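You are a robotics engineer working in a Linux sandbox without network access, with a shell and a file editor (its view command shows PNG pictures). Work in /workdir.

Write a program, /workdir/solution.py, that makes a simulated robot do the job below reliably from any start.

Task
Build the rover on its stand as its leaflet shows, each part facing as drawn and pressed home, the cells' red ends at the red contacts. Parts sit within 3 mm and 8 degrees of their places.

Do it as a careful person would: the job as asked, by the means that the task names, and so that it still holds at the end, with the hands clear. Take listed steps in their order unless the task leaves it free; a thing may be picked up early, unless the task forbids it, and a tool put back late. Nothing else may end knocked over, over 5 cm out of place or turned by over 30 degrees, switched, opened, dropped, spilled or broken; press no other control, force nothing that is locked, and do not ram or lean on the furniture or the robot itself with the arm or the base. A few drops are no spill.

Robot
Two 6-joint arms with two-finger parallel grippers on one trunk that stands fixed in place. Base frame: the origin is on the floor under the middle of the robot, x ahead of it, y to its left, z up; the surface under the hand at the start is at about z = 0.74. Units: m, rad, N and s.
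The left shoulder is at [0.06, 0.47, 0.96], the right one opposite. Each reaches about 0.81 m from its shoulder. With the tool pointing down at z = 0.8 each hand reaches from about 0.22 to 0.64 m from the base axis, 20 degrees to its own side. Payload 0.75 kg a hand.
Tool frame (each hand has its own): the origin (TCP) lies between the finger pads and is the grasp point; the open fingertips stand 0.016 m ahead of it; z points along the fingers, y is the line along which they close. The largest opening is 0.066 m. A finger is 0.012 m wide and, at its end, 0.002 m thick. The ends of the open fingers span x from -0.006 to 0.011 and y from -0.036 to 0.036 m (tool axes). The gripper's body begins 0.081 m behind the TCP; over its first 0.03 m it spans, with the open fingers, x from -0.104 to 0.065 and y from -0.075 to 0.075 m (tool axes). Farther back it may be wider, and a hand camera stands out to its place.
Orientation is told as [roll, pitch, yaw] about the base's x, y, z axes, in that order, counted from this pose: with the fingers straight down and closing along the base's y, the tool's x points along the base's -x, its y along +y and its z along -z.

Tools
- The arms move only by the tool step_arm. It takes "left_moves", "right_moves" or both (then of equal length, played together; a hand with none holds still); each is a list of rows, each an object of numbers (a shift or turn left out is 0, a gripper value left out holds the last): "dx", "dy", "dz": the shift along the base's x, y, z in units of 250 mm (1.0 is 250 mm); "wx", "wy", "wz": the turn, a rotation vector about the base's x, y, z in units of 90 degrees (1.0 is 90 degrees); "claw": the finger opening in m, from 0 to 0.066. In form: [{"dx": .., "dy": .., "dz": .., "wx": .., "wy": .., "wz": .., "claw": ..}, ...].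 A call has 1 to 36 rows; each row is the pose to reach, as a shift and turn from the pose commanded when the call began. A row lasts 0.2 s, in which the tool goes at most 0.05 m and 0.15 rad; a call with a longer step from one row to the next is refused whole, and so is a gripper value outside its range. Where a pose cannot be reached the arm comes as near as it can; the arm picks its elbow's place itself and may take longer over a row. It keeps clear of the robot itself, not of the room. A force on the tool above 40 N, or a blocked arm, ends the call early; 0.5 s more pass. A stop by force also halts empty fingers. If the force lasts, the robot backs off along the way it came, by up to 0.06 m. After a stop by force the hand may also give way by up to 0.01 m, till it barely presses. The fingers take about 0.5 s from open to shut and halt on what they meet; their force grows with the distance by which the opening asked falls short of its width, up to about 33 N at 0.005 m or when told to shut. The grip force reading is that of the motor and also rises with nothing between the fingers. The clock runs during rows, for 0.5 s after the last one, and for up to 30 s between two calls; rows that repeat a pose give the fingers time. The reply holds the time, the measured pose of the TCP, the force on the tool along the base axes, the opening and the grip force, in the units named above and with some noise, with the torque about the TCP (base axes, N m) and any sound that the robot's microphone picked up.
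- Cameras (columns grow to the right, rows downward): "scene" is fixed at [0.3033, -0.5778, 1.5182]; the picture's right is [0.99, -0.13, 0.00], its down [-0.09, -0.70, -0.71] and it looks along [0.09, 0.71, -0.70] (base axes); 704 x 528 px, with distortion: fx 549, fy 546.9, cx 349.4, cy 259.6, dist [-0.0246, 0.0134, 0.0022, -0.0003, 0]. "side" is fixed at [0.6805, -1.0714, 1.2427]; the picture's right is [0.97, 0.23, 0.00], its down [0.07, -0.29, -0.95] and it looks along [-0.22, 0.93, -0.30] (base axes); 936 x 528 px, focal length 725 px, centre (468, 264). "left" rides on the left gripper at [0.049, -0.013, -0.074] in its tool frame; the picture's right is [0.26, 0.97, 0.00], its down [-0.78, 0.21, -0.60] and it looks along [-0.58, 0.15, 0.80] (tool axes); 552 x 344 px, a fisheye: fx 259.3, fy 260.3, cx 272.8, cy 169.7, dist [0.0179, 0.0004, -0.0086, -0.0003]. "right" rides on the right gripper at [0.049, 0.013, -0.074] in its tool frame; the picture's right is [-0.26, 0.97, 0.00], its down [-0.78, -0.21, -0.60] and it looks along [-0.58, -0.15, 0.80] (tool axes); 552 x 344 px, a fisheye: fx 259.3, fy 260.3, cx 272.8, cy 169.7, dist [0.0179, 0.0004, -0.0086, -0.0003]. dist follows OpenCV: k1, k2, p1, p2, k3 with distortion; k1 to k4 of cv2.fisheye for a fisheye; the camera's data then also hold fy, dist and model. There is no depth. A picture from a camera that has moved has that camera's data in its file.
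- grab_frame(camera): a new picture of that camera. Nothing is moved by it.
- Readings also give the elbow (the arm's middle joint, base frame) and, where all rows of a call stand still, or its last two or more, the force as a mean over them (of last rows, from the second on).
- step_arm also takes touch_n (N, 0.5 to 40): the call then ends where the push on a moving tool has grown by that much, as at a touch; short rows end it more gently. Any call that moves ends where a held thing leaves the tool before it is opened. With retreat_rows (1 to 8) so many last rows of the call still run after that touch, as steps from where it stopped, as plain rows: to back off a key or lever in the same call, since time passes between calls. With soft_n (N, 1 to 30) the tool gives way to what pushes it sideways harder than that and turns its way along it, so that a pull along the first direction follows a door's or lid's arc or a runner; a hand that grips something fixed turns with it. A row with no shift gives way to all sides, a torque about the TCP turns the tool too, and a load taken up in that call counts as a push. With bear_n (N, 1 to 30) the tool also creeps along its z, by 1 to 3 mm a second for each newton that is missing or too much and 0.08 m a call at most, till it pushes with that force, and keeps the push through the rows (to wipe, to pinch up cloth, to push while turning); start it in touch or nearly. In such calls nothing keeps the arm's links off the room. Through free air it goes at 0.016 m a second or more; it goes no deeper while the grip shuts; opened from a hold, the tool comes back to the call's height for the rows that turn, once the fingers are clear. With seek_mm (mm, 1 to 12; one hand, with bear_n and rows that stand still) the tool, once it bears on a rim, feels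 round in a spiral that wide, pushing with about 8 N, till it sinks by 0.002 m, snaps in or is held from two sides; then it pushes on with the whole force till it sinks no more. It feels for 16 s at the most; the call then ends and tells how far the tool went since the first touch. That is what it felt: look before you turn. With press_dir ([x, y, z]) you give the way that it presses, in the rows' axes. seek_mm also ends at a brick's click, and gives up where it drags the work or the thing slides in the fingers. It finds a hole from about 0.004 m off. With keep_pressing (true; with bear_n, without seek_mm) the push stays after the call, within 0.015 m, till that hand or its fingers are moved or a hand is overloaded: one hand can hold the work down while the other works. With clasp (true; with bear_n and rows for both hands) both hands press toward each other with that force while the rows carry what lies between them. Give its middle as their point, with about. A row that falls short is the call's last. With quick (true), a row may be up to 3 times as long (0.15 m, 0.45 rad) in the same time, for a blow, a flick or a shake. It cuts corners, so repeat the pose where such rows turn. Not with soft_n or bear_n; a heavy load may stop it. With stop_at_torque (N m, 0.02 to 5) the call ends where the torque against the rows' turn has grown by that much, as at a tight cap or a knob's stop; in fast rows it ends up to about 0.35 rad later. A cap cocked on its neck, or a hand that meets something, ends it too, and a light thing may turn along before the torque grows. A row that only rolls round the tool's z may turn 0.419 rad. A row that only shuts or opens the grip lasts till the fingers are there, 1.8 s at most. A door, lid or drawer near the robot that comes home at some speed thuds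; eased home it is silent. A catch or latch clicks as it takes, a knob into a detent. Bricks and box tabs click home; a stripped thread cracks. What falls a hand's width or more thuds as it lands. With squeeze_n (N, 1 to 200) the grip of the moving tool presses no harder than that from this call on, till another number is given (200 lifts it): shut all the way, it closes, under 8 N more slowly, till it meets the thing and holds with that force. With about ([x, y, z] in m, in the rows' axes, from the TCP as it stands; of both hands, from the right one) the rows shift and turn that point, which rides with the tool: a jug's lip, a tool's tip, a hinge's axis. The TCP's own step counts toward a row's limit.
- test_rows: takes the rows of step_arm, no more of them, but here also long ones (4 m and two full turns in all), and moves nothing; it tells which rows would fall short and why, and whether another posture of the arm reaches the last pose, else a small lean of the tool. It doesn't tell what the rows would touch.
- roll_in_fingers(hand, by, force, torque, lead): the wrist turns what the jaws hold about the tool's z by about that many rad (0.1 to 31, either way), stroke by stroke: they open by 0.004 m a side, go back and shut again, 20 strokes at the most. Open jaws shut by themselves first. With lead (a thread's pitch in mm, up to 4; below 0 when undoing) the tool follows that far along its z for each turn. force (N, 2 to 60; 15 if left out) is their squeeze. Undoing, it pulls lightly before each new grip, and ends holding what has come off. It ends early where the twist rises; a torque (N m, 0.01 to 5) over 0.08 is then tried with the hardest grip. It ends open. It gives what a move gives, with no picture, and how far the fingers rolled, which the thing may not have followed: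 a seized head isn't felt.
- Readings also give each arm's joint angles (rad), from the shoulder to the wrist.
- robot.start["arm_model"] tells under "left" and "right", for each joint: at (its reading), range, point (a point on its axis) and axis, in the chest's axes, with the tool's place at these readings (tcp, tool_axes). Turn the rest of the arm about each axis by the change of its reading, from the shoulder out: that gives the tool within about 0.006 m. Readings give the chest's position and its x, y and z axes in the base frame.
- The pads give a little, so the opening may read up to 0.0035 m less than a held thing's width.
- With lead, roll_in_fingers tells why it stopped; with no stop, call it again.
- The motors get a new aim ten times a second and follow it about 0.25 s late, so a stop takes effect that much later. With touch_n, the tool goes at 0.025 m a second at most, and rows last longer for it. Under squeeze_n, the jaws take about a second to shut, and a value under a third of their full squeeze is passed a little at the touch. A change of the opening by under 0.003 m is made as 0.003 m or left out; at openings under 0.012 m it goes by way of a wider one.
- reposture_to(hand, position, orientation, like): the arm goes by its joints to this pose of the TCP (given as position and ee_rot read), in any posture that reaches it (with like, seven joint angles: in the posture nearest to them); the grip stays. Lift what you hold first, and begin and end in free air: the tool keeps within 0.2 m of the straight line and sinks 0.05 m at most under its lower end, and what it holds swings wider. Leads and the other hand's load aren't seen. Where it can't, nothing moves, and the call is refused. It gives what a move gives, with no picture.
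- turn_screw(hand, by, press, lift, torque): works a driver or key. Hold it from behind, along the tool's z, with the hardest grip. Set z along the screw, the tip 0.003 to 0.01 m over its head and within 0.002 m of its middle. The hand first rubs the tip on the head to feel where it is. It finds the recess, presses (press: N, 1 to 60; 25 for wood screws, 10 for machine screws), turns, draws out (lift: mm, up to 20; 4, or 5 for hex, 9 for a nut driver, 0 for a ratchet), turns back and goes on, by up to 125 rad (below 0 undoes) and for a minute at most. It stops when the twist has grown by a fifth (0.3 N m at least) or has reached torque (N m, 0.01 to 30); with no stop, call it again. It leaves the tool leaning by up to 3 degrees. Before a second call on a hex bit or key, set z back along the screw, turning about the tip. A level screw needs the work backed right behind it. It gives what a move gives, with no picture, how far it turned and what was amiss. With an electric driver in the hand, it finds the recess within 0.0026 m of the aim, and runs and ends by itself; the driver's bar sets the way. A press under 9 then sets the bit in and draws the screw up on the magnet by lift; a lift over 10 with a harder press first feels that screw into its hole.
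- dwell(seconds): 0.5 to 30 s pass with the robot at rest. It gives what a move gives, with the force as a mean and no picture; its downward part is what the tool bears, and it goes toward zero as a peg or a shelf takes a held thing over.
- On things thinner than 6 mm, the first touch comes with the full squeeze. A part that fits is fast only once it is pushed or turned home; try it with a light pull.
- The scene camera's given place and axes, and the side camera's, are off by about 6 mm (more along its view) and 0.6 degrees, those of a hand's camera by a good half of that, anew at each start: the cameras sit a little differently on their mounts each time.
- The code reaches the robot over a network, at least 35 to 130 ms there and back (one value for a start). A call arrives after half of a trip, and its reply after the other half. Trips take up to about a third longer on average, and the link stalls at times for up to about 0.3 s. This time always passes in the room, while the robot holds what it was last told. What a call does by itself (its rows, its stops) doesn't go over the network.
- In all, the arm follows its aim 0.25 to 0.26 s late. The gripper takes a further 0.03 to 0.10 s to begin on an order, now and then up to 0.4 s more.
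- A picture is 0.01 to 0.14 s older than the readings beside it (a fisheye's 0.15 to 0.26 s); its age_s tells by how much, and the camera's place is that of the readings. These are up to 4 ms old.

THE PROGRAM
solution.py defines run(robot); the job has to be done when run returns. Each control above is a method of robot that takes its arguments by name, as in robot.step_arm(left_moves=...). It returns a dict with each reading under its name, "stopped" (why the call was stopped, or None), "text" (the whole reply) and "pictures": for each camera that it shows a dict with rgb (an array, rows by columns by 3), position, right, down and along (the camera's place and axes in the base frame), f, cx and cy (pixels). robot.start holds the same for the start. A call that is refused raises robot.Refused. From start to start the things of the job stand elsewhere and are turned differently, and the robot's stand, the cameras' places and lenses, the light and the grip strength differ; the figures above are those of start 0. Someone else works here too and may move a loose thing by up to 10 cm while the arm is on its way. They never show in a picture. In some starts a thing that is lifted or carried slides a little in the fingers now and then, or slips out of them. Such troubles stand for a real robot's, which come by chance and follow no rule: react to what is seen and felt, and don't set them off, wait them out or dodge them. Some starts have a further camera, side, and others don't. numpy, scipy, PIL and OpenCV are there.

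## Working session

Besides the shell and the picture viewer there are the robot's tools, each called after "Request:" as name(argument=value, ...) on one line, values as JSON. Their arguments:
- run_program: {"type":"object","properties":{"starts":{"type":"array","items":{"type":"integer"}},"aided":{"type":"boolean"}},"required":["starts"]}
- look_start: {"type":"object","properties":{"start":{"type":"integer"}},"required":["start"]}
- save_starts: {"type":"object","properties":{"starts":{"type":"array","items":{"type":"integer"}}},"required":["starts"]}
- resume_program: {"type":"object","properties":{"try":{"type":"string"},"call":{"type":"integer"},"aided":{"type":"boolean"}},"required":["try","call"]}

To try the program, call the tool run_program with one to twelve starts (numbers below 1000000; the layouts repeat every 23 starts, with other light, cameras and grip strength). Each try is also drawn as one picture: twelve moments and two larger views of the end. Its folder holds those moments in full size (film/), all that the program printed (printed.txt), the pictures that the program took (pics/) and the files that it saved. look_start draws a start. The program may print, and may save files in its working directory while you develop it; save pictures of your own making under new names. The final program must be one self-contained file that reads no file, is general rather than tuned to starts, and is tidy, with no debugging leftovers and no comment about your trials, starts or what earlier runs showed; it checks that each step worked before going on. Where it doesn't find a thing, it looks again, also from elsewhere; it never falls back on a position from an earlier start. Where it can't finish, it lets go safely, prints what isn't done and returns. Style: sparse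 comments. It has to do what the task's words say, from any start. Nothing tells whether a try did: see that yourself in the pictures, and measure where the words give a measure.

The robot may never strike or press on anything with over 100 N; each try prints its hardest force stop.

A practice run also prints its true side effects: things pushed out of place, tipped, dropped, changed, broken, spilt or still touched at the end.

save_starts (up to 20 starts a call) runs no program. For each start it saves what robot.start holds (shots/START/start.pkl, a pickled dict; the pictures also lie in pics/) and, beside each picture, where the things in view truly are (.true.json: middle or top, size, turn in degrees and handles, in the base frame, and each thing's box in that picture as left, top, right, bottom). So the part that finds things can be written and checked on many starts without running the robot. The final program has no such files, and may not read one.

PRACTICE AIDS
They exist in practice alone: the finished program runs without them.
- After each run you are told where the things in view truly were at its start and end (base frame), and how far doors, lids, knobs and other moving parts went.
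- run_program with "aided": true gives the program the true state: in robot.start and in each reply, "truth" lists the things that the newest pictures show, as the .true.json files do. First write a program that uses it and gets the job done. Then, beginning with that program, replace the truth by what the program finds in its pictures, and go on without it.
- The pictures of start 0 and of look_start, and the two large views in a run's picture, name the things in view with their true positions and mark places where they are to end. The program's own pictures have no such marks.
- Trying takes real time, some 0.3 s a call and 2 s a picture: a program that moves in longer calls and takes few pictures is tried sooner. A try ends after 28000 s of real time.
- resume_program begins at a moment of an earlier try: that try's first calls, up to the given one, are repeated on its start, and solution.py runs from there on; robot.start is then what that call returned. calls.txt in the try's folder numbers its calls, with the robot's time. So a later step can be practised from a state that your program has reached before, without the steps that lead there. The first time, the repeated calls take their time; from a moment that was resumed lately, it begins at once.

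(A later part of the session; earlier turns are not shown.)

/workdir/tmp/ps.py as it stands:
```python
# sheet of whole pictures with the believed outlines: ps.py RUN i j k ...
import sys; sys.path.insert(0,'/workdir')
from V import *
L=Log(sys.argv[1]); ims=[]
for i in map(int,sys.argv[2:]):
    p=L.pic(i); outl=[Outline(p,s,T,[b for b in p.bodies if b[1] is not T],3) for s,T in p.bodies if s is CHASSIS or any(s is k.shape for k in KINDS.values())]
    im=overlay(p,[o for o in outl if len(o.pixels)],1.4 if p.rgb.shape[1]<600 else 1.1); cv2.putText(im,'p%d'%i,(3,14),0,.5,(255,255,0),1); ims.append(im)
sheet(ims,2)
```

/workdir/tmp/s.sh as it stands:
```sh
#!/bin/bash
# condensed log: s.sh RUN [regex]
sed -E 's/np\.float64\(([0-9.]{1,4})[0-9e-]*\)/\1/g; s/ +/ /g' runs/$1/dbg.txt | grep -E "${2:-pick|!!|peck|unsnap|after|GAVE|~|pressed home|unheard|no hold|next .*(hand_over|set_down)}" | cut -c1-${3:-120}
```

Request:
run_program(starts=[46,50,52,66,65,54,56,60])

```text
start 46: the program ran to its end; ended at 1362 s after 889 calls; force stops 0; side effects: none; picture: runs/022_start46/film.png
truly, at the start (base frame, m): rover wheel middle [0.555, 0.439, 0.771], turned 0.0 degrees; rover wheel middle [0.555, 0.393, 0.771], turned 0.0 degrees; rover wheel middle [0.555, 0.347, 0.771], turned 0.0 degrees; rover wheel middle [0.555, 0.301, 0.771], turned 0.0 degrees; rover cell middle [0.346, 0.29, 0.753], turned -90.0 degrees; rover cell middle [0.386, 0.29, 0.753], turned -90.0 degrees; rover computer middle [0.407, 0.452, 0.755], turned -121.0 degrees; rover heat sink middle [0.475, 0.059, 0.748], turned -136.0 degrees; motor board middle [0.412, 0.023, 0.752], turned 111.0 degrees; rover fuse middle [0.473, -0.225, 0.743], turned -89.0 degrees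; rover lamp middle [0.302, 0.065, 0.752], turned 10.0 degrees; rover lamp middle [0.639, -0.219, 0.752], turned 109.0 degrees; laser scanner middle [0.288, 0.163, 0.758], turned 95.0 degrees; camera mast middle [0.439, -0.124, 0.751], turned -9.0 degrees; range sensor middle [0.324, -0.044, 0.747], turned 17.0 degrees; rover bumper middle [0.33, -0.178, 0.75], turned -114.0 degrees
truly, at the end (base frame, m): rover wheel middle [0.418, 0.187, 0.78], turned 0.0 degrees; rover wheel middle [0.522, 0.187, 0.78], turned 0.0 degrees; rover wheel middle [0.418, 0.073, 0.78], turned 0.0 degrees; rover wheel middle [0.522, 0.073, 0.78], turned 0.0 degrees; rover cell middle [0.453, 0.13, 0.805], turned -91.0 degrees; rover cell middle [0.487, 0.13, 0.805], turned -90.0 degrees; rover computer middle [0.47, 0.13, 0.829], turned -90.0 degrees; rover heat sink middle [0.476, 0.13, 0.832], turned -180.0 degrees; motor board middle [0.443, 0.13, 0.833], turned -90.0 degrees; rover fuse middle [0.527, 0.101, 0.806], turned -90.0 degrees; rover lamp middle [0.404, 0.099, 0.808], turned 50.0 degrees; rover lamp middle [0.404, 0.161, 0.808], turned -162.0 degrees; laser scanner middle [0.55, 0.13, 0.823], turned 95.0 degrees; camera mast middle [0.403, 0.13, 0.847], turned -89.0 degrees; range sensor middle [0.375, 0.13, 0.814], turned -90.0 degrees; rover bumper middle [0.358, 0.13, 0.806], turned 90.0 degrees
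t 1362 cpu 162 pics 204 calls 889 seated 16 [] rss 470

start 50: the program ran to its end; ended at 1750 s after 1099 calls; force stops 0; side effects: none; picture: runs/022_start50/film.png
truly, at the start (base frame, m): rover wheel middle [0.505, 0.239, 0.771], turned 0.0 degrees; rover wheel middle [0.505, 0.193, 0.771], turned 0.0 degrees; rover wheel middle [0.505, 0.147, 0.771], turned 0.0 degrees; rover wheel middle [0.505, 0.101, 0.771], turned 0.0 degrees; rover cell middle [0.297, 0.09, 0.753], turned -90.0 degrees; rover cell middle [0.337, 0.09, 0.753], turned -90.0 degrees; rover computer middle [0.305, 0.189, 0.756], turned -23.0 degrees; rover heat sink middle [0.432, 0.084, 0.748], turned 22.0 degrees; motor board middle [0.662, -0.378, 0.752], turned -84.0 degrees; rover fuse middle [0.417, -0.437, 0.743], turned 12.0 degrees; rover lamp middle [0.518, -0.341, 0.756], turned 157.0 degrees; rover lamp middle [0.572, -0.339, 0.752], turned -24.0 degrees; laser scanner middle [0.296, -0.18, 0.758], turned 123.0 degrees; camera mast middle [0.33, -0.424, 0.749], turned -36.0 degrees; range sensor middle [0.364, -0.345, 0.747], turned -23.0 degrees; rover bumper middle [0.361, -0.234, 0.75], turned -88.0 degrees
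truly, at the end (base frame, m): rover wheel middle [0.368, -0.013, 0.78], turned 0.0 degrees; rover wheel middle [0.472, -0.013, 0.78], turned 0.0 degrees; rover wheel middle [0.368, -0.127, 0.78], turned -180.0 degrees; rover wheel middle [0.472, -0.127, 0.78], turned -180.0 degrees; rover cell middle [0.403, -0.07, 0.805], turned -89.0 degrees; rover cell middle [0.437, -0.07, 0.805], turned -90.0 degrees; rover computer middle [0.42, -0.07, 0.829], turned -90.0 degrees; rover heat sink middle [0.426, -0.07, 0.832], turned 0.0 degrees; motor board middle [0.393, -0.07, 0.833], turned -90.0 degrees; rover fuse middle [0.477, -0.1, 0.806], turned -90.0 degrees; rover lamp middle [0.354, -0.101, 0.808], turned 169.0 degrees; rover lamp middle [0.354, -0.039, 0.808], turned 26.0 degrees; laser scanner middle [0.5, -0.07, 0.823], turned -142.0 degrees; camera mast middle [0.353, -0.07, 0.847], turned -89.0 degrees; range sensor middle [0.325, -0.07, 0.814], turned -90.0 degrees; rover bumper middle [0.308, -0.07, 0.806], turned 89.0 degrees
t 1750 cpu 186 pics 239 calls 1099 seated 16 [] rss 488

start 52: the program ran to its end; ended at 1460 s after 952 calls; force stops 0; side effects: none; picture: runs/022_start52/film.png
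truly, at the start (base frame, m): rover wheel middle [0.505, 0.139, 0.771], turned 0.0 degrees; rover wheel middle [0.505, 0.093, 0.771], turned 0.0 degrees; rover wheel middle [0.505, 0.047, 0.771], turned 0.0 degrees; rover wheel middle [0.505, 0.001, 0.771], turned 0.0 degrees; rover cell middle [0.297, -0.01, 0.753], turned -90.0 degrees; rover cell middle [0.337, -0.01, 0.753], turned -90.0 degrees; rover computer middle [0.403, 0.176, 0.748], turned 176.0 degrees; rover heat sink middle [0.298, -0.094, 0.748], turned 146.0 degrees; motor board middle [0.353, -0.295, 0.752], turned 155.0 degrees; rover fuse middle [0.605, -0.334, 0.743], turned 34.0 degrees; rover lamp middle [0.342, -0.45, 0.752], turned 19.0 degrees; rover lamp middle [0.498, -0.362, 0.756], turned -105.0 degrees; laser scanner middle [0.481, -0.283, 0.758], turned 169.0 degrees; camera mast middle [0.436, -0.57, 0.749], turned -33.0 degrees; range sensor middle [0.663, -0.422, 0.747], turned 57.0 degrees; rover bumper middle [0.562, -0.249, 0.75], turned -69.0 degrees
truly, at the end (base frame, m): rover wheel middle [0.369, -0.113, 0.78], turned 0.0 degrees; rover wheel middle [0.473, -0.113, 0.78], turned 0.0 degrees; rover wheel middle [0.368, -0.227, 0.78], turned 0.0 degrees; rover wheel middle [0.472, -0.227, 0.78], turned 0.0 degrees; rover cell middle [0.403, -0.17, 0.805], turned -91.0 degrees; rover cell middle [0.437, -0.17, 0.805], turned -91.0 degrees; rover computer middle [0.42, -0.17, 0.829], turned -90.0 degrees; rover heat sink middle [0.426, -0.17, 0.832], turned 0.0 degrees; motor board middle [0.393, -0.17, 0.833], turned -90.0 degrees; rover fuse middle [0.477, -0.2, 0.807], turned -90.0 degrees; rover lamp middle [0.354, -0.139, 0.808], turned -74.0 degrees; rover lamp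 middle [0.354, -0.201, 0.808], turned -123.0 degrees; laser scanner middle [0.5, -0.17, 0.823], turned -134.0 degrees; camera mast middle [0.353, -0.17, 0.847], turned -90.0 degrees; range sensor middle [0.325, -0.17, 0.814], turned -90.0 degrees; rover bumper middle [0.308, -0.17, 0.806], turned 90.0 degrees
t 1460 cpu 153 pics 207 calls 952 seated 16 [] rss 480

start 66: the program ran to its end; ended at 1764 s after 1117 calls; force stops 0; side effects: none; picture: runs/022_start66/film.png
truly, at the start (base frame, m): rover wheel middle [0.555, 0.189, 0.771], turned 0.0 degrees; rover wheel middle [0.555, 0.143, 0.771], turned 0.0 degrees; rover wheel middle [0.555, 0.097, 0.771], turned 0.0 degrees; rover wheel middle [0.555, 0.051, 0.771], turned 0.0 degrees; rover cell middle [0.347, 0.04, 0.753], turned -90.0 degrees; rover cell middle [0.387, 0.04, 0.753], turned -90.0 degrees; rover computer middle [0.431, 0.236, 0.748], turned -78.0 degrees; rover heat sink middle [0.508, -0.22, 0.748], turned 137.0 degrees; motor board middle [0.493, 0.013, 0.752], turned 128.0 degrees; rover fuse middle [0.303, -0.213, 0.743], turned -151.0 degrees; rover lamp middle [0.696, -0.404, 0.752], turned 6.0 degrees; rover lamp middle [0.277, -0.255, 0.752], turned 177.0 degrees; laser scanner middle [0.302, -0.043, 0.758], turned -23.0 degrees; camera mast middle [0.402, -0.24, 0.749], turned 33.0 degrees; range sensor middle [0.492, -0.409, 0.749], turned -62.0 degrees; rover bumper middle [0.59, -0.191, 0.75], turned 148.0 degrees
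truly, at the end (base frame, m): rover wheel middle [0.418, -0.063, 0.78], turned 0.0 degrees; rover wheel middle [0.522, -0.063, 0.78], turned 0.0 degrees; rover wheel middle [0.419, -0.177, 0.78], turned -180.0 degrees; rover wheel middle [0.523, -0.177, 0.78], turned 0.0 degrees; rover cell middle [0.453, -0.12, 0.805], turned -90.0 degrees; rover cell middle [0.487, -0.12, 0.805], turned -90.0 degrees; rover computer middle [0.47, -0.12, 0.829], turned -90.0 degrees; rover heat sink middle [0.476, -0.12, 0.832], turned 0.0 degrees; motor board middle [0.443, -0.12, 0.833], turned -89.0 degrees; rover fuse middle [0.528, -0.15, 0.806], turned -90.0 degrees; rover lamp middle [0.404, -0.089, 0.808], turned 135.0 degrees; rover lamp middle [0.405, -0.151, 0.808], turned -74.0 degrees; laser scanner middle [0.55, -0.12, 0.823], turned 30.0 degrees; camera mast middle [0.403, -0.12, 0.847], turned -90.0 degrees; range sensor middle [0.375, -0.12, 0.814], turned -90.0 degrees; rover bumper middle [0.358, -0.12, 0.806], turned 90.0 degrees
t 1764 cpu 171 pics 239 calls 1117 seated 16 [] rss 488

start 65: the program ran to its end; ended at 2051 s after 1293 calls; force stops 0; side effects: none; picture: runs/022_start65/film.png
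truly, at the start (base frame, m): rover wheel middle [0.555, 0.389, 0.771], turned 0.0 degrees; rover wheel middle [0.555, 0.343, 0.771], turned 0.0 degrees; rover wheel middle [0.555, 0.297, 0.771], turned 0.0 degrees; rover wheel middle [0.555, 0.251, 0.771], turned 0.0 degrees; rover cell middle [0.347, 0.24, 0.753], turned -90.0 degrees; rover cell middle [0.387, 0.24, 0.753], turned -90.0 degrees; rover computer middle [0.399, 0.46, 0.748], turned 90.0 degrees; rover heat sink middle [0.543, 0.191, 0.748], turned 171.0 degrees; motor board middle [0.359, -0.061, 0.752], turned -59.0 degrees; rover fuse middle [0.647, 0.152, 0.743], turned 135.0 degrees; rover lamp middle [0.406, -0.108, 0.752], turned 93.0 degrees; rover lamp middle [0.633, -0.106, 0.752], turned 178.0 degrees; laser scanner middle [0.31, -0.016, 0.758], turned 109.0 degrees; camera mast middle [0.596, 0.062, 0.751], turned 125.0 degrees; range sensor middle [0.548, -0.306, 0.747], turned 38.0 degrees; rover bumper middle [0.68, -0.233, 0.75], turned 28.0 degrees
truly, at the end (base frame, m): rover wheel middle [0.418, 0.137, 0.78], turned 0.0 degrees; rover wheel middle [0.522, 0.137, 0.78], turned 0.0 degrees; rover wheel middle [0.418, 0.023, 0.78], turned 180.0 degrees; rover wheel middle [0.522, 0.023, 0.78], turned 0.0 degrees; rover cell middle [0.453, 0.08, 0.805], turned -89.0 degrees; rover cell middle [0.487, 0.08, 0.805], turned -90.0 degrees; rover computer middle [0.47, 0.08, 0.829], turned -90.0 degrees; rover heat sink middle [0.476, 0.08, 0.832], turned -90.0 degrees; motor board middle [0.443, 0.08, 0.833], turned -90.0 degrees; rover fuse middle [0.527, 0.051, 0.806], turned -90.0 degrees; rover lamp middle [0.404, 0.049, 0.808], turned 51.0 degrees; rover lamp middle [0.404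, 0.111, 0.808], turned -155.0 degrees; laser scanner middle [0.55, 0.08, 0.823], turned 86.0 degrees; camera mast middle [0.402, 0.08, 0.847], turned -89.0 degrees; range sensor middle [0.375, 0.08, 0.814], turned -90.0 degrees; rover bumper middle [0.358, 0.08, 0.806], turned 90.0 degrees
t 2051 cpu 232 pics 287 calls 1293 seated 16 [] rss 607

start 54: the program ran to its end; ended at 1584 s after 1028 calls; force stops 0; side effects: none; picture: runs/022_start54/film.png
truly, at the start (base frame, m): rover wheel middle [0.505, 0.339, 0.771], turned 0.0 degrees; rover wheel middle [0.505, 0.293, 0.771], turned 0.0 degrees; rover wheel middle [0.505, 0.247, 0.771], turned 0.0 degrees; rover wheel middle [0.505, 0.201, 0.771], turned 0.0 degrees; rover cell middle [0.297, 0.19, 0.753], turned -90.0 degrees; rover cell middle [0.337, 0.19, 0.753], turned -90.0 degrees; rover computer middle [0.563, 0.087, 0.748], turned -93.0 degrees; rover heat sink middle [0.408, 0.384, 0.748], turned 85.0 degrees; motor board middle [0.554, -0.125, 0.752], turned -76.0 degrees; rover fuse middle [0.608, -0.197, 0.743], turned 170.0 degrees; rover lamp middle [0.458, -0.061, 0.752], turned 18.0 degrees; rover lamp middle [0.425, -0.078, 0.752], turned 105.0 degrees; laser scanner middle [0.359, -0.113, 0.758], turned 152.0 degrees; camera mast middle [0.343, -0.047, 0.749], turned -51.0 degrees; range sensor middle [0.663, -0.195, 0.747], turned 31.0 degrees; rover bumper middle [0.542, -0.067, 0.75], turned -11.0 degrees
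truly, at the end (base frame, m): rover wheel middle [0.368, 0.087, 0.78], turned 0.0 degrees; rover wheel middle [0.472, 0.087, 0.78], turned 0.0 degrees; rover wheel middle [0.369, -0.027, 0.78], turned 0.0 degrees; rover wheel middle [0.473, -0.027, 0.78], turned -180.0 degrees; rover cell middle [0.403, 0.03, 0.805], turned -90.0 degrees; rover cell middle [0.437, 0.03, 0.805], turned -90.0 degrees; rover computer middle [0.42, 0.03, 0.829], turned -90.0 degrees; rover heat sink middle [0.426, 0.03, 0.832], turned 0.0 degrees; motor board middle [0.393, 0.03, 0.833], turned -90.0 degrees; rover fuse middle [0.478, 0.001, 0.806], turned -90.0 degrees; rover lamp middle [0.354, 0.061, 0.808], turned -75.0 degrees; laser scanner middle [0.5, 0.03, 0.823], turned -158.0 degrees; camera mast middle [0.353, 0.03, 0.847], turned -89.0 degrees; range sensor middle [0.325, 0.03, 0.814], turned -90.0 degrees; rover bumper middle [0.308, 0.029, 0.806], turned 90.0 degrees; boot stick middle [0.3, -0.494, 0.762], turned -90.0 degrees
t 1584 cpu 170 pics 228 calls 1028 seated 16 [] rss 491

start 56: the program ran to its end; ended at 1473 s after 939 calls; force stops 0; side effects: none; picture: runs/022_start56/film.png
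truly, at the start (base frame, m): rover wheel middle [0.555, 0.289, 0.771], turned 0.0 degrees; rover wheel middle [0.555, 0.243, 0.771], turned 0.0 degrees; rover wheel middle [0.555, 0.197, 0.771], turned 0.0 degrees; rover wheel middle [0.555, 0.151, 0.771], turned 0.0 degrees; rover cell middle [0.347, 0.14, 0.753], turned -90.0 degrees; rover cell middle [0.387, 0.14, 0.753], turned -90.0 degrees; rover computer middle [0.299, 0.243, 0.748], turned -178.0 degrees; rover heat sink middle [0.281, 0.07, 0.748], turned 160.0 degrees; motor board middle [0.313, 0.012, 0.752], turned 93.0 degrees; rover fuse middle [0.366, -0.158, 0.743], turned -120.0 degrees; rover lamp middle [0.51, -0.254, 0.752], turned -108.0 degrees; rover lamp middle [0.616, -0.097, 0.752], turned -162.0 degrees; laser scanner middle [0.636, -0.227, 0.758], turned 161.0 degrees; camera mast middle [0.677, -0.42, 0.749], turned -126.0 degrees; range sensor middle [0.366, -0.364, 0.747], turned -98.0 degrees; rover bumper middle [0.329, -0.183, 0.75], turned -172.0 degrees
truly, at the end (base frame, m): rover wheel middle [0.418, 0.037, 0.78], turned 0.0 degrees; rover wheel middle [0.522, 0.037, 0.78], turned 0.0 degrees; rover wheel middle [0.419, -0.077, 0.78], turned -180.0 degrees; rover wheel middle [0.523, -0.077, 0.78], turned -180.0 degrees; rover cell middle [0.453, -0.02, 0.805], turned -91.0 degrees; rover cell middle [0.487, -0.02, 0.805], turned -90.0 degrees; rover computer middle [0.47, -0.02, 0.829], turned -90.0 degrees; rover heat sink middle [0.476, -0.02, 0.832], turned 90.0 degrees; motor board middle [0.443, -0.02, 0.833], turned -90.0 degrees; rover fuse middle [0.527, -0.05, 0.806], turned -89.0 degrees; rover lamp middle [0.404, 0.011, 0.808], turned 142.0 degrees; rover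 lamp middle [0.405, -0.051, 0.808], turned 164.0 degrees; laser scanner middle [0.55, -0.02, 0.823], turned -120.0 degrees; camera mast middle [0.403, -0.02, 0.847], turned -89.0 degrees; range sensor middle [0.375, -0.02, 0.814], turned -90.0 degrees; rover bumper middle [0.358, -0.02, 0.806], turned -90.0 degrees
t 1473 cpu 150 pics 213 calls 939 seated 16 [] rss 489

start 60: the program ran to its end; ended at 2184 s after 1331 calls; force stops 0; side effects: none; picture: runs/022_start60/film.png
truly, at the start (base frame, m): rover wheel middle [0.555, 0.289, 0.771], turned 0.0 degrees; rover wheel middle [0.555, 0.243, 0.771], turned 0.0 degrees; rover wheel middle [0.555, 0.197, 0.771], turned 0.0 degrees; rover wheel middle [0.555, 0.151, 0.771], turned 0.0 degrees; rover cell middle [0.347, 0.14, 0.753], turned -90.0 degrees; rover cell middle [0.387, 0.14, 0.753], turned -90.0 degrees; rover computer middle [0.338, 0.261, 0.755], turned 63.0 degrees; rover heat sink middle [0.312, -0.036, 0.748], turned -52.0 degrees; motor board middle [0.406, -0.096, 0.752], turned -95.0 degrees; rover fuse middle [0.653, -0.138, 0.743], turned 78.0 degrees; rover lamp middle [0.629, -0.063, 0.752], turned 11.0 degrees; rover lamp middle [0.28, -0.156, 0.752], turned -115.0 degrees; laser scanner middle [0.341, -0.325, 0.758], turned 122.0 degrees; camera mast middle [0.436, -0.365, 0.751], turned -73.0 degrees; range sensor middle [0.493, -0.14, 0.747], turned 76.0 degrees; rover bumper middle [0.495, -0.239, 0.753], turned 34.0 degrees
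truly, at the end (base frame, m): rover wheel middle [0.418, 0.037, 0.78], turned 0.0 degrees; rover wheel middle [0.522, 0.037, 0.78], turned 0.0 degrees; rover wheel middle [0.419, -0.077, 0.78], turned 0.0 degrees; rover wheel middle [0.523, -0.077, 0.78], turned 0.0 degrees; rover cell middle [0.453, -0.02, 0.806], turned -90.0 degrees; rover cell middle [0.487, -0.02, 0.805], turned -90.0 degrees; rover computer middle [0.47, -0.02, 0.829], turned -90.0 degrees; rover heat sink middle [0.476, -0.02, 0.832], turned 90.0 degrees; motor board middle [0.443, -0.021, 0.833], turned -90.0 degrees; rover fuse middle [0.528, -0.05, 0.806], turned -90.0 degrees; rover lamp middle [0.405, -0.051, 0.808], turned 65.0 degrees; rover lamp middle [0.404, 0.011, 0.808], turned 148.0 degrees; laser scanner middle [0.55, -0.02, 0.823], turned -166.0 degrees; camera mast middle [0.403, -0.021, 0.847], turned -88.0 degrees; range sensor middle [0.375, -0.02, 0.814], turned -90.0 degrees; rover bumper middle [0.358, -0.02, 0.806], turned 89.0 degrees
t 2184 cpu 248 pics 293 calls 1331 seated 16 [] rss 482
```

View /workdir/runs/022_start54/film.png

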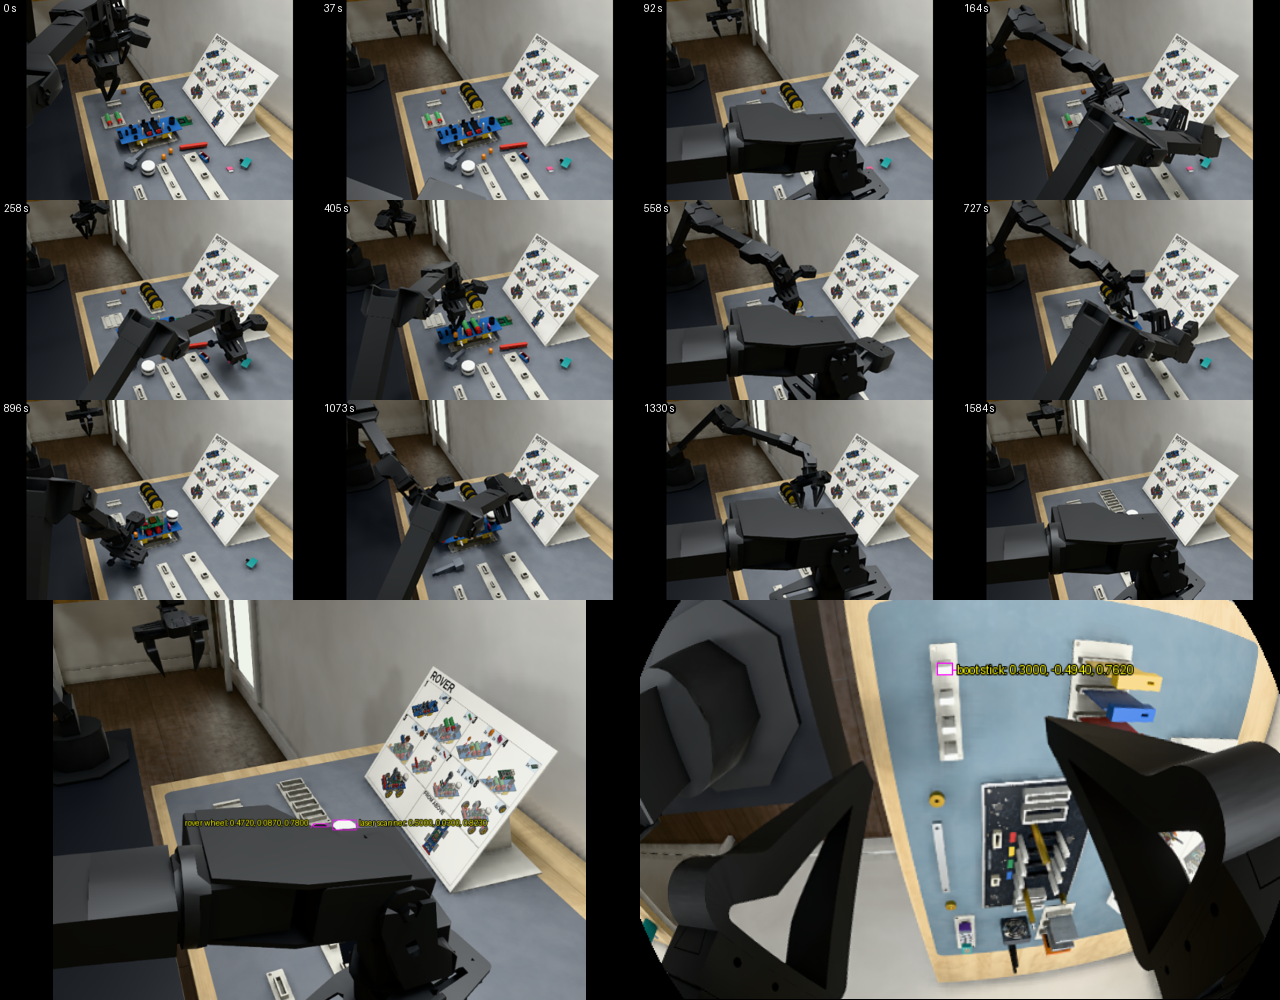

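```bash
cd /workdir; for s in 46 50 52 66 65 54 56 60; do echo "== $s"; tmp/s.sh 022_start$s "!!|peck .* [12]$|GAVE|~ stop.*(force|left the)|pressed home|no hold|rake|lift (left|right) (12|24)|thud|pop" 100; done; grep "after lamp" runs/022_start54/dbg.txt
```

```text
== 46
== 50
 584 c360 p85 !! the computer isn't where it was seen
 813 c503 p116 !! the motor board isn't between the fingers
1110 c697 p157 !! the range sensor isn't between the fingers
== 52
== 66
 682 c424 p100 pressed home computer True 1.1
1023 c640 p150 peck bumper 1
1156 c727 p161 pressed home bumper True 1.6
1458 c919 p200 !! no free way for the arm
1458 c920 p201 !! no free way for the arm
== 65
 106 c49 p21 rake mast [132.7 -17.8 10.6] [(None, 25.0), ('bumper', 16.6)]
 276 c150 p38 !! the mast isn't where it was seen
 450 c260 p66 !! the cell doesn't reach its seat as it is held
 496 c290 p75 rake fuse [183.3 71.1 2.4] [(None, 25.0), ('bumper', 6.4), ('mast', 7.9)]
 585 c341 p84 !! the fuse isn't where it was seen
 627 c364 p90 !! the fuse can't be reached
1092 c659 p156 !! the motor board isn't where it was seen
1743 c1076 p243 peck wheel 1
1790 c1107 p247 peck wheel 2
1822 c1131 p249 !! the wheel doesn't go in
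== 54
 228 c136 p41 !! the fuse can't be reached
 851 c561 p133 !! the range sensor isn't between the fingers
 856 c565 p135 !! the range sensor can't be reached
 863 c569 p137 !! the range sensor can't be reached
 874 c575 p140 rake range sensor [ 267.1 -230.2 7.4] [(None, 25.0), ('mast', 4.5)]
 948 c615 p148 !! the range sensor isn't where it was seen
== 56
== 60
 222 c132 p41 !! the fuse can't be reached
 230 c136 p43 !! the fuse can't be reached
 238 c140 p45 !! the fuse can't be reached
 342 c203 p54 ~ stopped in row 19 (left hand): the held thing left the tool; the commanded pose is n
 347 c203 p54 !! the arm was stopped on its way
 347 c204 p55 !! the fuse has slipped out
 510 c292 p74 peck fuse 1
 551 c312 p78 peck fuse 2
 593 c334 p80 !! the fuse doesn't go in
 806 c458 p107 !! the lamp isn't where it was seen
1142 c675 p161 !! the arm was stopped on its way
1583 c950 p219 !! the fingers can't get round the mast
1607 c964 p222 !! the fingers can't get round the mast
1633 c982 p225 !! the fingers can't get round the mast
1663 c1000 p228 !! the fingers can't get round the mast
 399 c248 p66 after lamp True 2 0.73 [-0.1 -0.4 -0. ] 0.7 w [6.9 6.3] rss 491
 458 c288 p76 after lamp True 2 0.83 [-0.4 -0.  -0. ] 0.6 w [7.6 7.1] rss 491
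```

```bash
cd /workdir && export OMP_NUM_THREADS=1; f() { awk -v a=$2 -v b=$3 '$1>=a && $1<=b' runs/022_start$1/dbg.txt | grep -v -E "eyes|identify" | sed -E 's/np\.float64\(([0-9.]{1,4})[0-9e-]*\)/\1/g; s/ +/ /g' | cut -c1-${4:-130}; }; f 60 1555 1720; awk '$1>=1570 && $1<=1583' runs/022_start60/steps.txt | sed -E 's/ +/ /g' | cut -c1-110; echo; f 60 1125 1150; echo; f 65 1680 1860; python tmp/ps.py 022_start60 218 219 222 228
```

```text
1557 c937 p217 examine mast [0.5 0.4 0.4] [0.41] (4.17, 0.86)
1561 c939 p218 examine mast [0.4 0.3 0.3] [0.31] (4.45, 2.43)
1561 c939 p218 lies mast 357.4 84.9 0
1561 c939 p218 pick mast right cost 7.6 (0, 0) 34.0 [-1. 0. 0.3] [-2. 0. 93.] sunk -3.1 
1583 c950 p219 !! the fingers can't get round the mast
1589 c954 p221 examine mast [0.6 0.5 0.5] [0.46] (4.53, 0.04)
1589 c954 p221 lies mast 358.1 84.6 0
1589 c954 p221 pick mast right cost 7.5 (0, 0) 34.0 [-1. 0. 0.3] [-2. 0. 93.] sunk -3.4 
1607 c964 p222 !! the fingers can't get round the mast
1612 c968 p224 examine mast [0.7 0.5 0.4] [0.54] (2.30, 0.11)
1612 c968 p224 lies mast 357.2 86.4 0
1612 c968 p224 pick mast right cost 8.5 (0, 0) 13.2 [-1. 0. 0.3] [ 0. 0. 18.] sunk -4.1 
1633 c982 p225 !! the fingers can't get round the mast
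1638 c986 p227 examine mast [0.7 0.5 0.5] [0.50] (3.70, 0.04)
1638 c986 p227 lies mast 356.9 84.7 0
1638 c986 p227 pick mast right cost 8.6 (0, 0) 13.2 [-1. 0. 0.3] [ 0. 0. 18.] sunk -3.0 
1663 c1000 p228 !! the fingers can't get round the mast
1670 c1004 p230 examine mast [0.5 0.5 0.5] [0.46] (3.24, 0.03)
1674 c1006 p231 examine mast [0.5 0.3 0.3] [0.32] (4.05, 0.16)
1674 c1006 p231 lies mast 357.6 85.3 0
1674 c1006 p231 pick mast right cost 9.5 (0, 0) 13.2 [-1. 0. 0.3] [ 0. 0. 55.5] sunk -3.3 
1697 c1017 p232 closed mast [ 0.4 -0.4] gap 13.0 of 13.2 32.9
1698 c1019 p233 grip mast 0.81 gap 13.0 [-1.2 0.9 -0. 0.1 -0.4 1.1] 
1698 c1019 p233 next mast right [('finish', inf), ('hand_over', 9.4)]
1710 c1023 p234 grip mast 0.68 gap 13.0 [-0.5 -0.3 -1.1 0.2 1.3 -1. ] 
1574 c943 right left 14.6 aside [ 0.8 0.6 -0.3] turn [0.1 0. 0.1] push 0.0 F [0.6 0.5 0.7] lag [ 2.2 16.4 0. 2
1575 c944 right left 9.3 aside [0.3 0.9 0.2] turn [0. 0. 0.1] push 0.0 F [ 0. -0.1 1. ] lag [ 3. 15.4 -0.1 2.3
1576 c945 right left 5.1 aside [-0. 0.4 0.2] turn [ 0. -0.5 -0.2] push -0.8 F [-0.8 0.2 0.7] lag [0.9 9.8 0.2 
1577 c946 right left 4.4 aside [-0.1 0.4 0.3] turn [-0.2 -0.4 -0.3] push -1.1 F [ 0.2 0.8 -0.2] lag [ 2.3 8.7 
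1578 c947 right left 2.9 aside [0.2 0.7 0.2] turn [-0.3 -0.5 -0.2] push 2.3 F [ 1.8 -0.7 2.4] lag [ 4.1 7.6 11
1580 c948 right left 2.9 aside [0.1 0.8 0.3] turn [-0.3 -0.5 -0.1] push 4.7 F [ 1.1 -1.7 5.7] lag [ 7.1 7.5 16

1131 c672 p161 examine motor board [1.2 1.2 1.1] [0.35] (0.49, 0.08)
1131 c672 p161 lies motor board 115.9 92.4 0
1131 c672 p161 pick motor board right cost 10.0 (0, 0) 2.4 [-1. 0. 0.] [ 8.2 -0. 8.7] sunk 0.8 
1131 c673 p161 ~ stopped in row 20 (right hand): the arm was blocked (hand on something outside); the commanded pose is now the me
1142 c675 p161 !! the arm was stopped on its way
1145 c677 p162 slid -0.1
1149 c679 p163 examine motor board [1.3 1.2 1.2] [0.88] (0.23, 0.0)
1149 c679 p163 lies motor board 116.2 92.0 0
1149 c679 p163 pick motor board right cost 10.0 (0, 0) 2.4 [-1. 0.3 0. ] [ 8.2 -0.3 8.7] sunk 0.5 

1685 c1040 p236 grip wheel 2.00 gap 54.0 [-0.3 -0.1 -0.2 -0.5 0.8 -0.2] 
1685 c1040 p236 next wheel right [('finish', 0.5)]
1692 c1043 p237 grip wheel 1.61 gap 54.0 [ 0.1 -0. -0.1 0.1 0. -0.7] 
1698 c1047 p239 watch wheel 1.47 gap 54.0 [-0.1 -0.2 0.3 -0.3 0. 1.7] 
1698 c1047 p239 peck wheel 0
1704 c1052 p239 feel [ 1.1 -9.7 -0.4] push 6.6 [-7.2 -7.9 4.3]
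1705 c1053 p239 feel [-0.8 -7. 0.4] push 0.9 [ 3.1 -2.2 0.2]
1709 c1054 p239 feel [-0.8 -3.9 1. ] push 1.3 [ 2.1 -2.6 0.1]
1710 c1055 p239 press [-0.2 1. 0.6] push 4.8 [ 7. -6.1 0.2] 0
1711 c1056 p239 press [-0. 2.9 1.6] push 13.0 [ 3.3 -14.3 0.2] 0
1711 c1057 p239 ~ stopped in row 3 (right hand): the arm was blocked; the commanded pose is now the measured one stopped in row 3 
1713 c1058 p239 press [0.3 3. 1.4] push -1.5 [0.1 0.2 0.2] 0
1713 c1059 p239 ~ stopped in row 5 (right hand): the arm was blocked; the commanded pose is now the measured one stopped in row 5 
1716 c1060 p239 press [0.2 3.1 1.3] push -1.7 [1.4 0.4 0.4] 0
1716 c1061 p239 ~ stopped in row 5 (right hand): the arm was blocked; the commanded pose is now the measured one stopped in row 5 
1718 c1062 p239 press [0.6 3.5 2.1] push 0.6 [ 0.2 -1.9 0. ] 0
1718 c1063 p239 ~ stopped in row 5 (right hand): the arm was blocked; the commanded pose is now the measured one stopped in row 5 
1721 c1064 p239 press [0.5 3.4 2.2] push -1.0 [ 0.7 -0.3 0.9] 0
1721 c1065 p239 ~ stopped in row 5 (right hand): the arm was blocked; the commanded pose is now the measured one stopped in row 5 
1723 c1066 p239 press [1.1 3.7 2.8] push 1.0 [-2.7 -2.3 0.4] 0
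1730 c1069 p240 slid 0.6
1730 c1070 p241 watch wheel 1.02 gap 53.8 [ 0.9 0.3 -1. -0.6 1.8 0.8] 
1730 c1070 p241 unsnapped wheel [-0.4 -1.5 3.7 -2.4 -0.8 0.4]
1743 c1076 p243 watch wheel 1.39 gap 53.8 [-0.7 -0.1 1.1 0.9 -0.3 -1.9] 
1743 c1076 p243 peck wheel 1
1751 c1083 p243 feel [ 0.2 -9.6 -0.2] push 6.3 [-7.8 -7.8 3.8]
1752 c1084 p243 feel [-2.4 -4.6 0.8] push 2.0 [ 0.3 -3.5 -0.4]
1754 c1085 p243 press [ 0.1 3.2 -0.1] push 5.2 [ 5.8 -6.7 0.3] 0
1754 c1086 p243 ~ stopped in row 4 (right hand): the arm was blocked; the commanded pose is now the measured one stopped in row 4 
1756 c1087 p243 press [0.9 4.5 0.3] push 1.4 [-1.7 -2.9 -0.2] 0
1756 c1088 p243 ~ stopped in row 5 (right hand): the arm was blocked; the commanded pose is now the measured one stopped in row 5 
1758 c1089 p243 press [0.8 4.3 0.2] push -1.1 [-0.5 -0.4 -0.4] 0
1758 c1090 p243 ~ stopped in row 5 (right hand): the arm was blocked; the commanded pose is now the measured one stopped in row 5 
1761 c1091 p243 press [0.7 4.1 0.7] push -3.7 [ 3.2 2.2 -0.4] 0
1761 c1092 p243 ~ stopped in row 5 (right hand): the arm was blocked; the commanded pose is now the measured one stopped in row 5 
1763 c1093 p243 press [1. 4.2 1.1] push -1.1 [ 0. -0.4 0.1] 0
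1763 c1094 p243 ~ stopped in row 5 (right hand): the arm was blocked; the commanded pose is now the measured one stopped in row 5 
1766 c1095 p243 press [1.1 4.2 1.6] push -0.5 [-1.6 -1. -0.2] 0
1766 c1096 p243 ~ stopped in row 5 (right hand): the arm was blocked; the commanded pose is now the measured one stopped in row 5 
1768 c1097 p243 press [1.2 4.2 2. ] push 0.0 [-1.5 -1.5 0.9] 0
1776 c1100 p244 slid -0.0
1776 c1101 p245 watch wheel 1.04 gap 53.8 [ 0.8 0.1 -1.2 0.1 1.1 0.5] 
1776 c1101 p245 unsnapped wheel [-0.7 -1.8 3.2 -1.7 -1. 0.6]
1790 c1107 p247 watch wheel 1.39 gap 53.8 [-0. -0.2 0.3 -0.6 0.3 1. ] 
1790 c1107 p247 peck wheel 2
1797 c1113 p247 feel [ 0.2 -10.4 -0.6] push 10.5 [-11.7 -13.4 6.5]
1798 c1114 p247 feel [-2.7 -5.9 0.2] push -0.3 [ 1.4 -2.6 0.1]
1799 c1115 p247 press [0. 1.6 0.9] push 2.9 [ 5.9 -5.8 -0.7] 0
1801 c1116 p247 press [-0. 4.1 2.2] push 10.6 [ 4.3 -13.5 -0.5] 0
1801 c1117 p247 ~ stopped in row 3 (right hand): the arm was blocked; the commanded pose is now the measured one stopped in row 3 
1803 c1118 p247 press [0.4 4.2 1.8] push -3.4 [1.3 0.5 0.2] 0
1803 c1119 p247 ~ stopped in row 5 (right hand): the arm was blocked; the commanded pose is now the measured one stopped in row 5 
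1805 c1120 p247 press [1. 4.4 2.1] push -1.2 [-1. -1.7 -0.3] 0
1805 c1121 p247 ~ stopped in row 5 (right hand): the arm was blocked; the commanded pose is now the measured one stopped in row 5 
1808 c1122 p247 press [1. 4.4 2.3] push -2.9 [0.7 0. 0.2] 0
1808 c1123 p247 ~ stopped in row 5 (right hand): the arm was blocked; the commanded pose is now the measured one stopped in row 5 
1810 c1124 p247 press [0.8 4.2 2.2] push -2.1 [ 1.1 -0.8 0.1] 0
1810 c1125 p247 ~ stopped in row 5 (right hand): the arm was blocked; the commanded pose is now the measured one stopped in row 5 
1812 c1126 p247 press [0.8 4.2 2.5] push -2.8 [ 0.8 -0.1 -0.4] 0
1819 c1129 p248 slid -1.1
1819 c1130 p249 watch wheel 1.05 gap 53.8 [ 0.3 0.3 -0.6 1.3 1.3 -1. ] 
1819 c1130 p249 unsnapped wheel [-0. -2.3 3.4 -1.9 -2.7 -0.1]
1822 c1131 p249 !! the wheel doesn't go in
1822 c1132 p250 grip wheel 1.76 gap 53.8 [-0.2 -0.1 0.2 -0.5 0.4 -0.5] 
1822 c1132 p250 next wheel right [('finish', 2.7)]
1828 c1135 p251 grip wheel 1.74 gap 53.8 [-0.1 -0. 0.2 -0.5 -0. 0.2] 
1834 c1139 p253 watch wheel 1.40 gap 53.8 [-0.2 0. 0.3 0.2 -0.6 0.7] 
1834 c1139 p253 peck wheel 0
1844 c1149 p253 feel [ 0.7 -0.9 -0.5] push 10.5 [ -9.8 -12.2 6.3]
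1846 c1150 p253 press [0.1 0.1 0.3] push 18.7 [ -8.2 -20.4 4.1] 0
1846 c1151 p253 ~ stopped in row 4 (right hand): the arm was blocked; the commanded pose is now the measured one heard: snap | sto
1848 c1152 p253 press [-0.5 0.7 0.4] push -1.8 [-0.1 0.1 -0.1] 1
1852 c1156 p255 slid 0.3
1852 c1157 p256 after wheel True 1 1.01 [ 0.2 0.1 -0.4] 0.4 w [5.1] rss 607
```

```bash
cd /workdir; ls; wc -l src/*.py; cat build.py; cat tmp/ed.py; diff -r src tmp/src_022 && echo same
```

```text
BA.py
V.py
body.py
build.py
dev.py
lib.py
mkresume.py
models_dev.py
pics
runs
shots
solution.py
src
start0
t_data.py
t_dev.py
t_fuse.py
t_joint.py
t_press.py
tmp
vdev.py
   262 src/a_geom.py
    21 src/a_zcolours.py
    77 src/b_kin.py
   178 src/c_models.py
   377 src/d_vis.py
   339 src/e_arm.py
   299 src/f_bench.py
   202 src/g_parts.py
   195 src/h_search.py
   276 src/i_plan.py
   495 src/j_build.py
  2721 total
import sys,glob
def source(): return ''.join(open(f).read() for f in sorted(glob.glob('/workdir/src/*.py')))
if __name__=='__main__':
    s=source()
    for f in sys.argv[1:]: s+='\n\n'+open(f).read()
    open('/workdir/solution.py','w').write(s); compile(s,'solution.py','exec'); print(len(s.split('\n')),'lines')
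def sub(f, a, b, n=1):
    p='/workdir/src/'+f; s=open(p).read()
    assert s.count(a)>=1, (f, a[:70])
    assert n==0 or s.count(a)==n, (f, s.count(a), a[:70])
    open(p,'w').write(s.replace(a,b))
def cut(f, start, end, new):
    """Replaces from the line holding start up to (not including) end."""
    p='/workdir/src/'+f; s=open(p).read(); i=s.index(start); j=len(s) if end is None else s.index(end,i+1)
    open(p,'w').write(s[:i]+new+s[j:])
same
```

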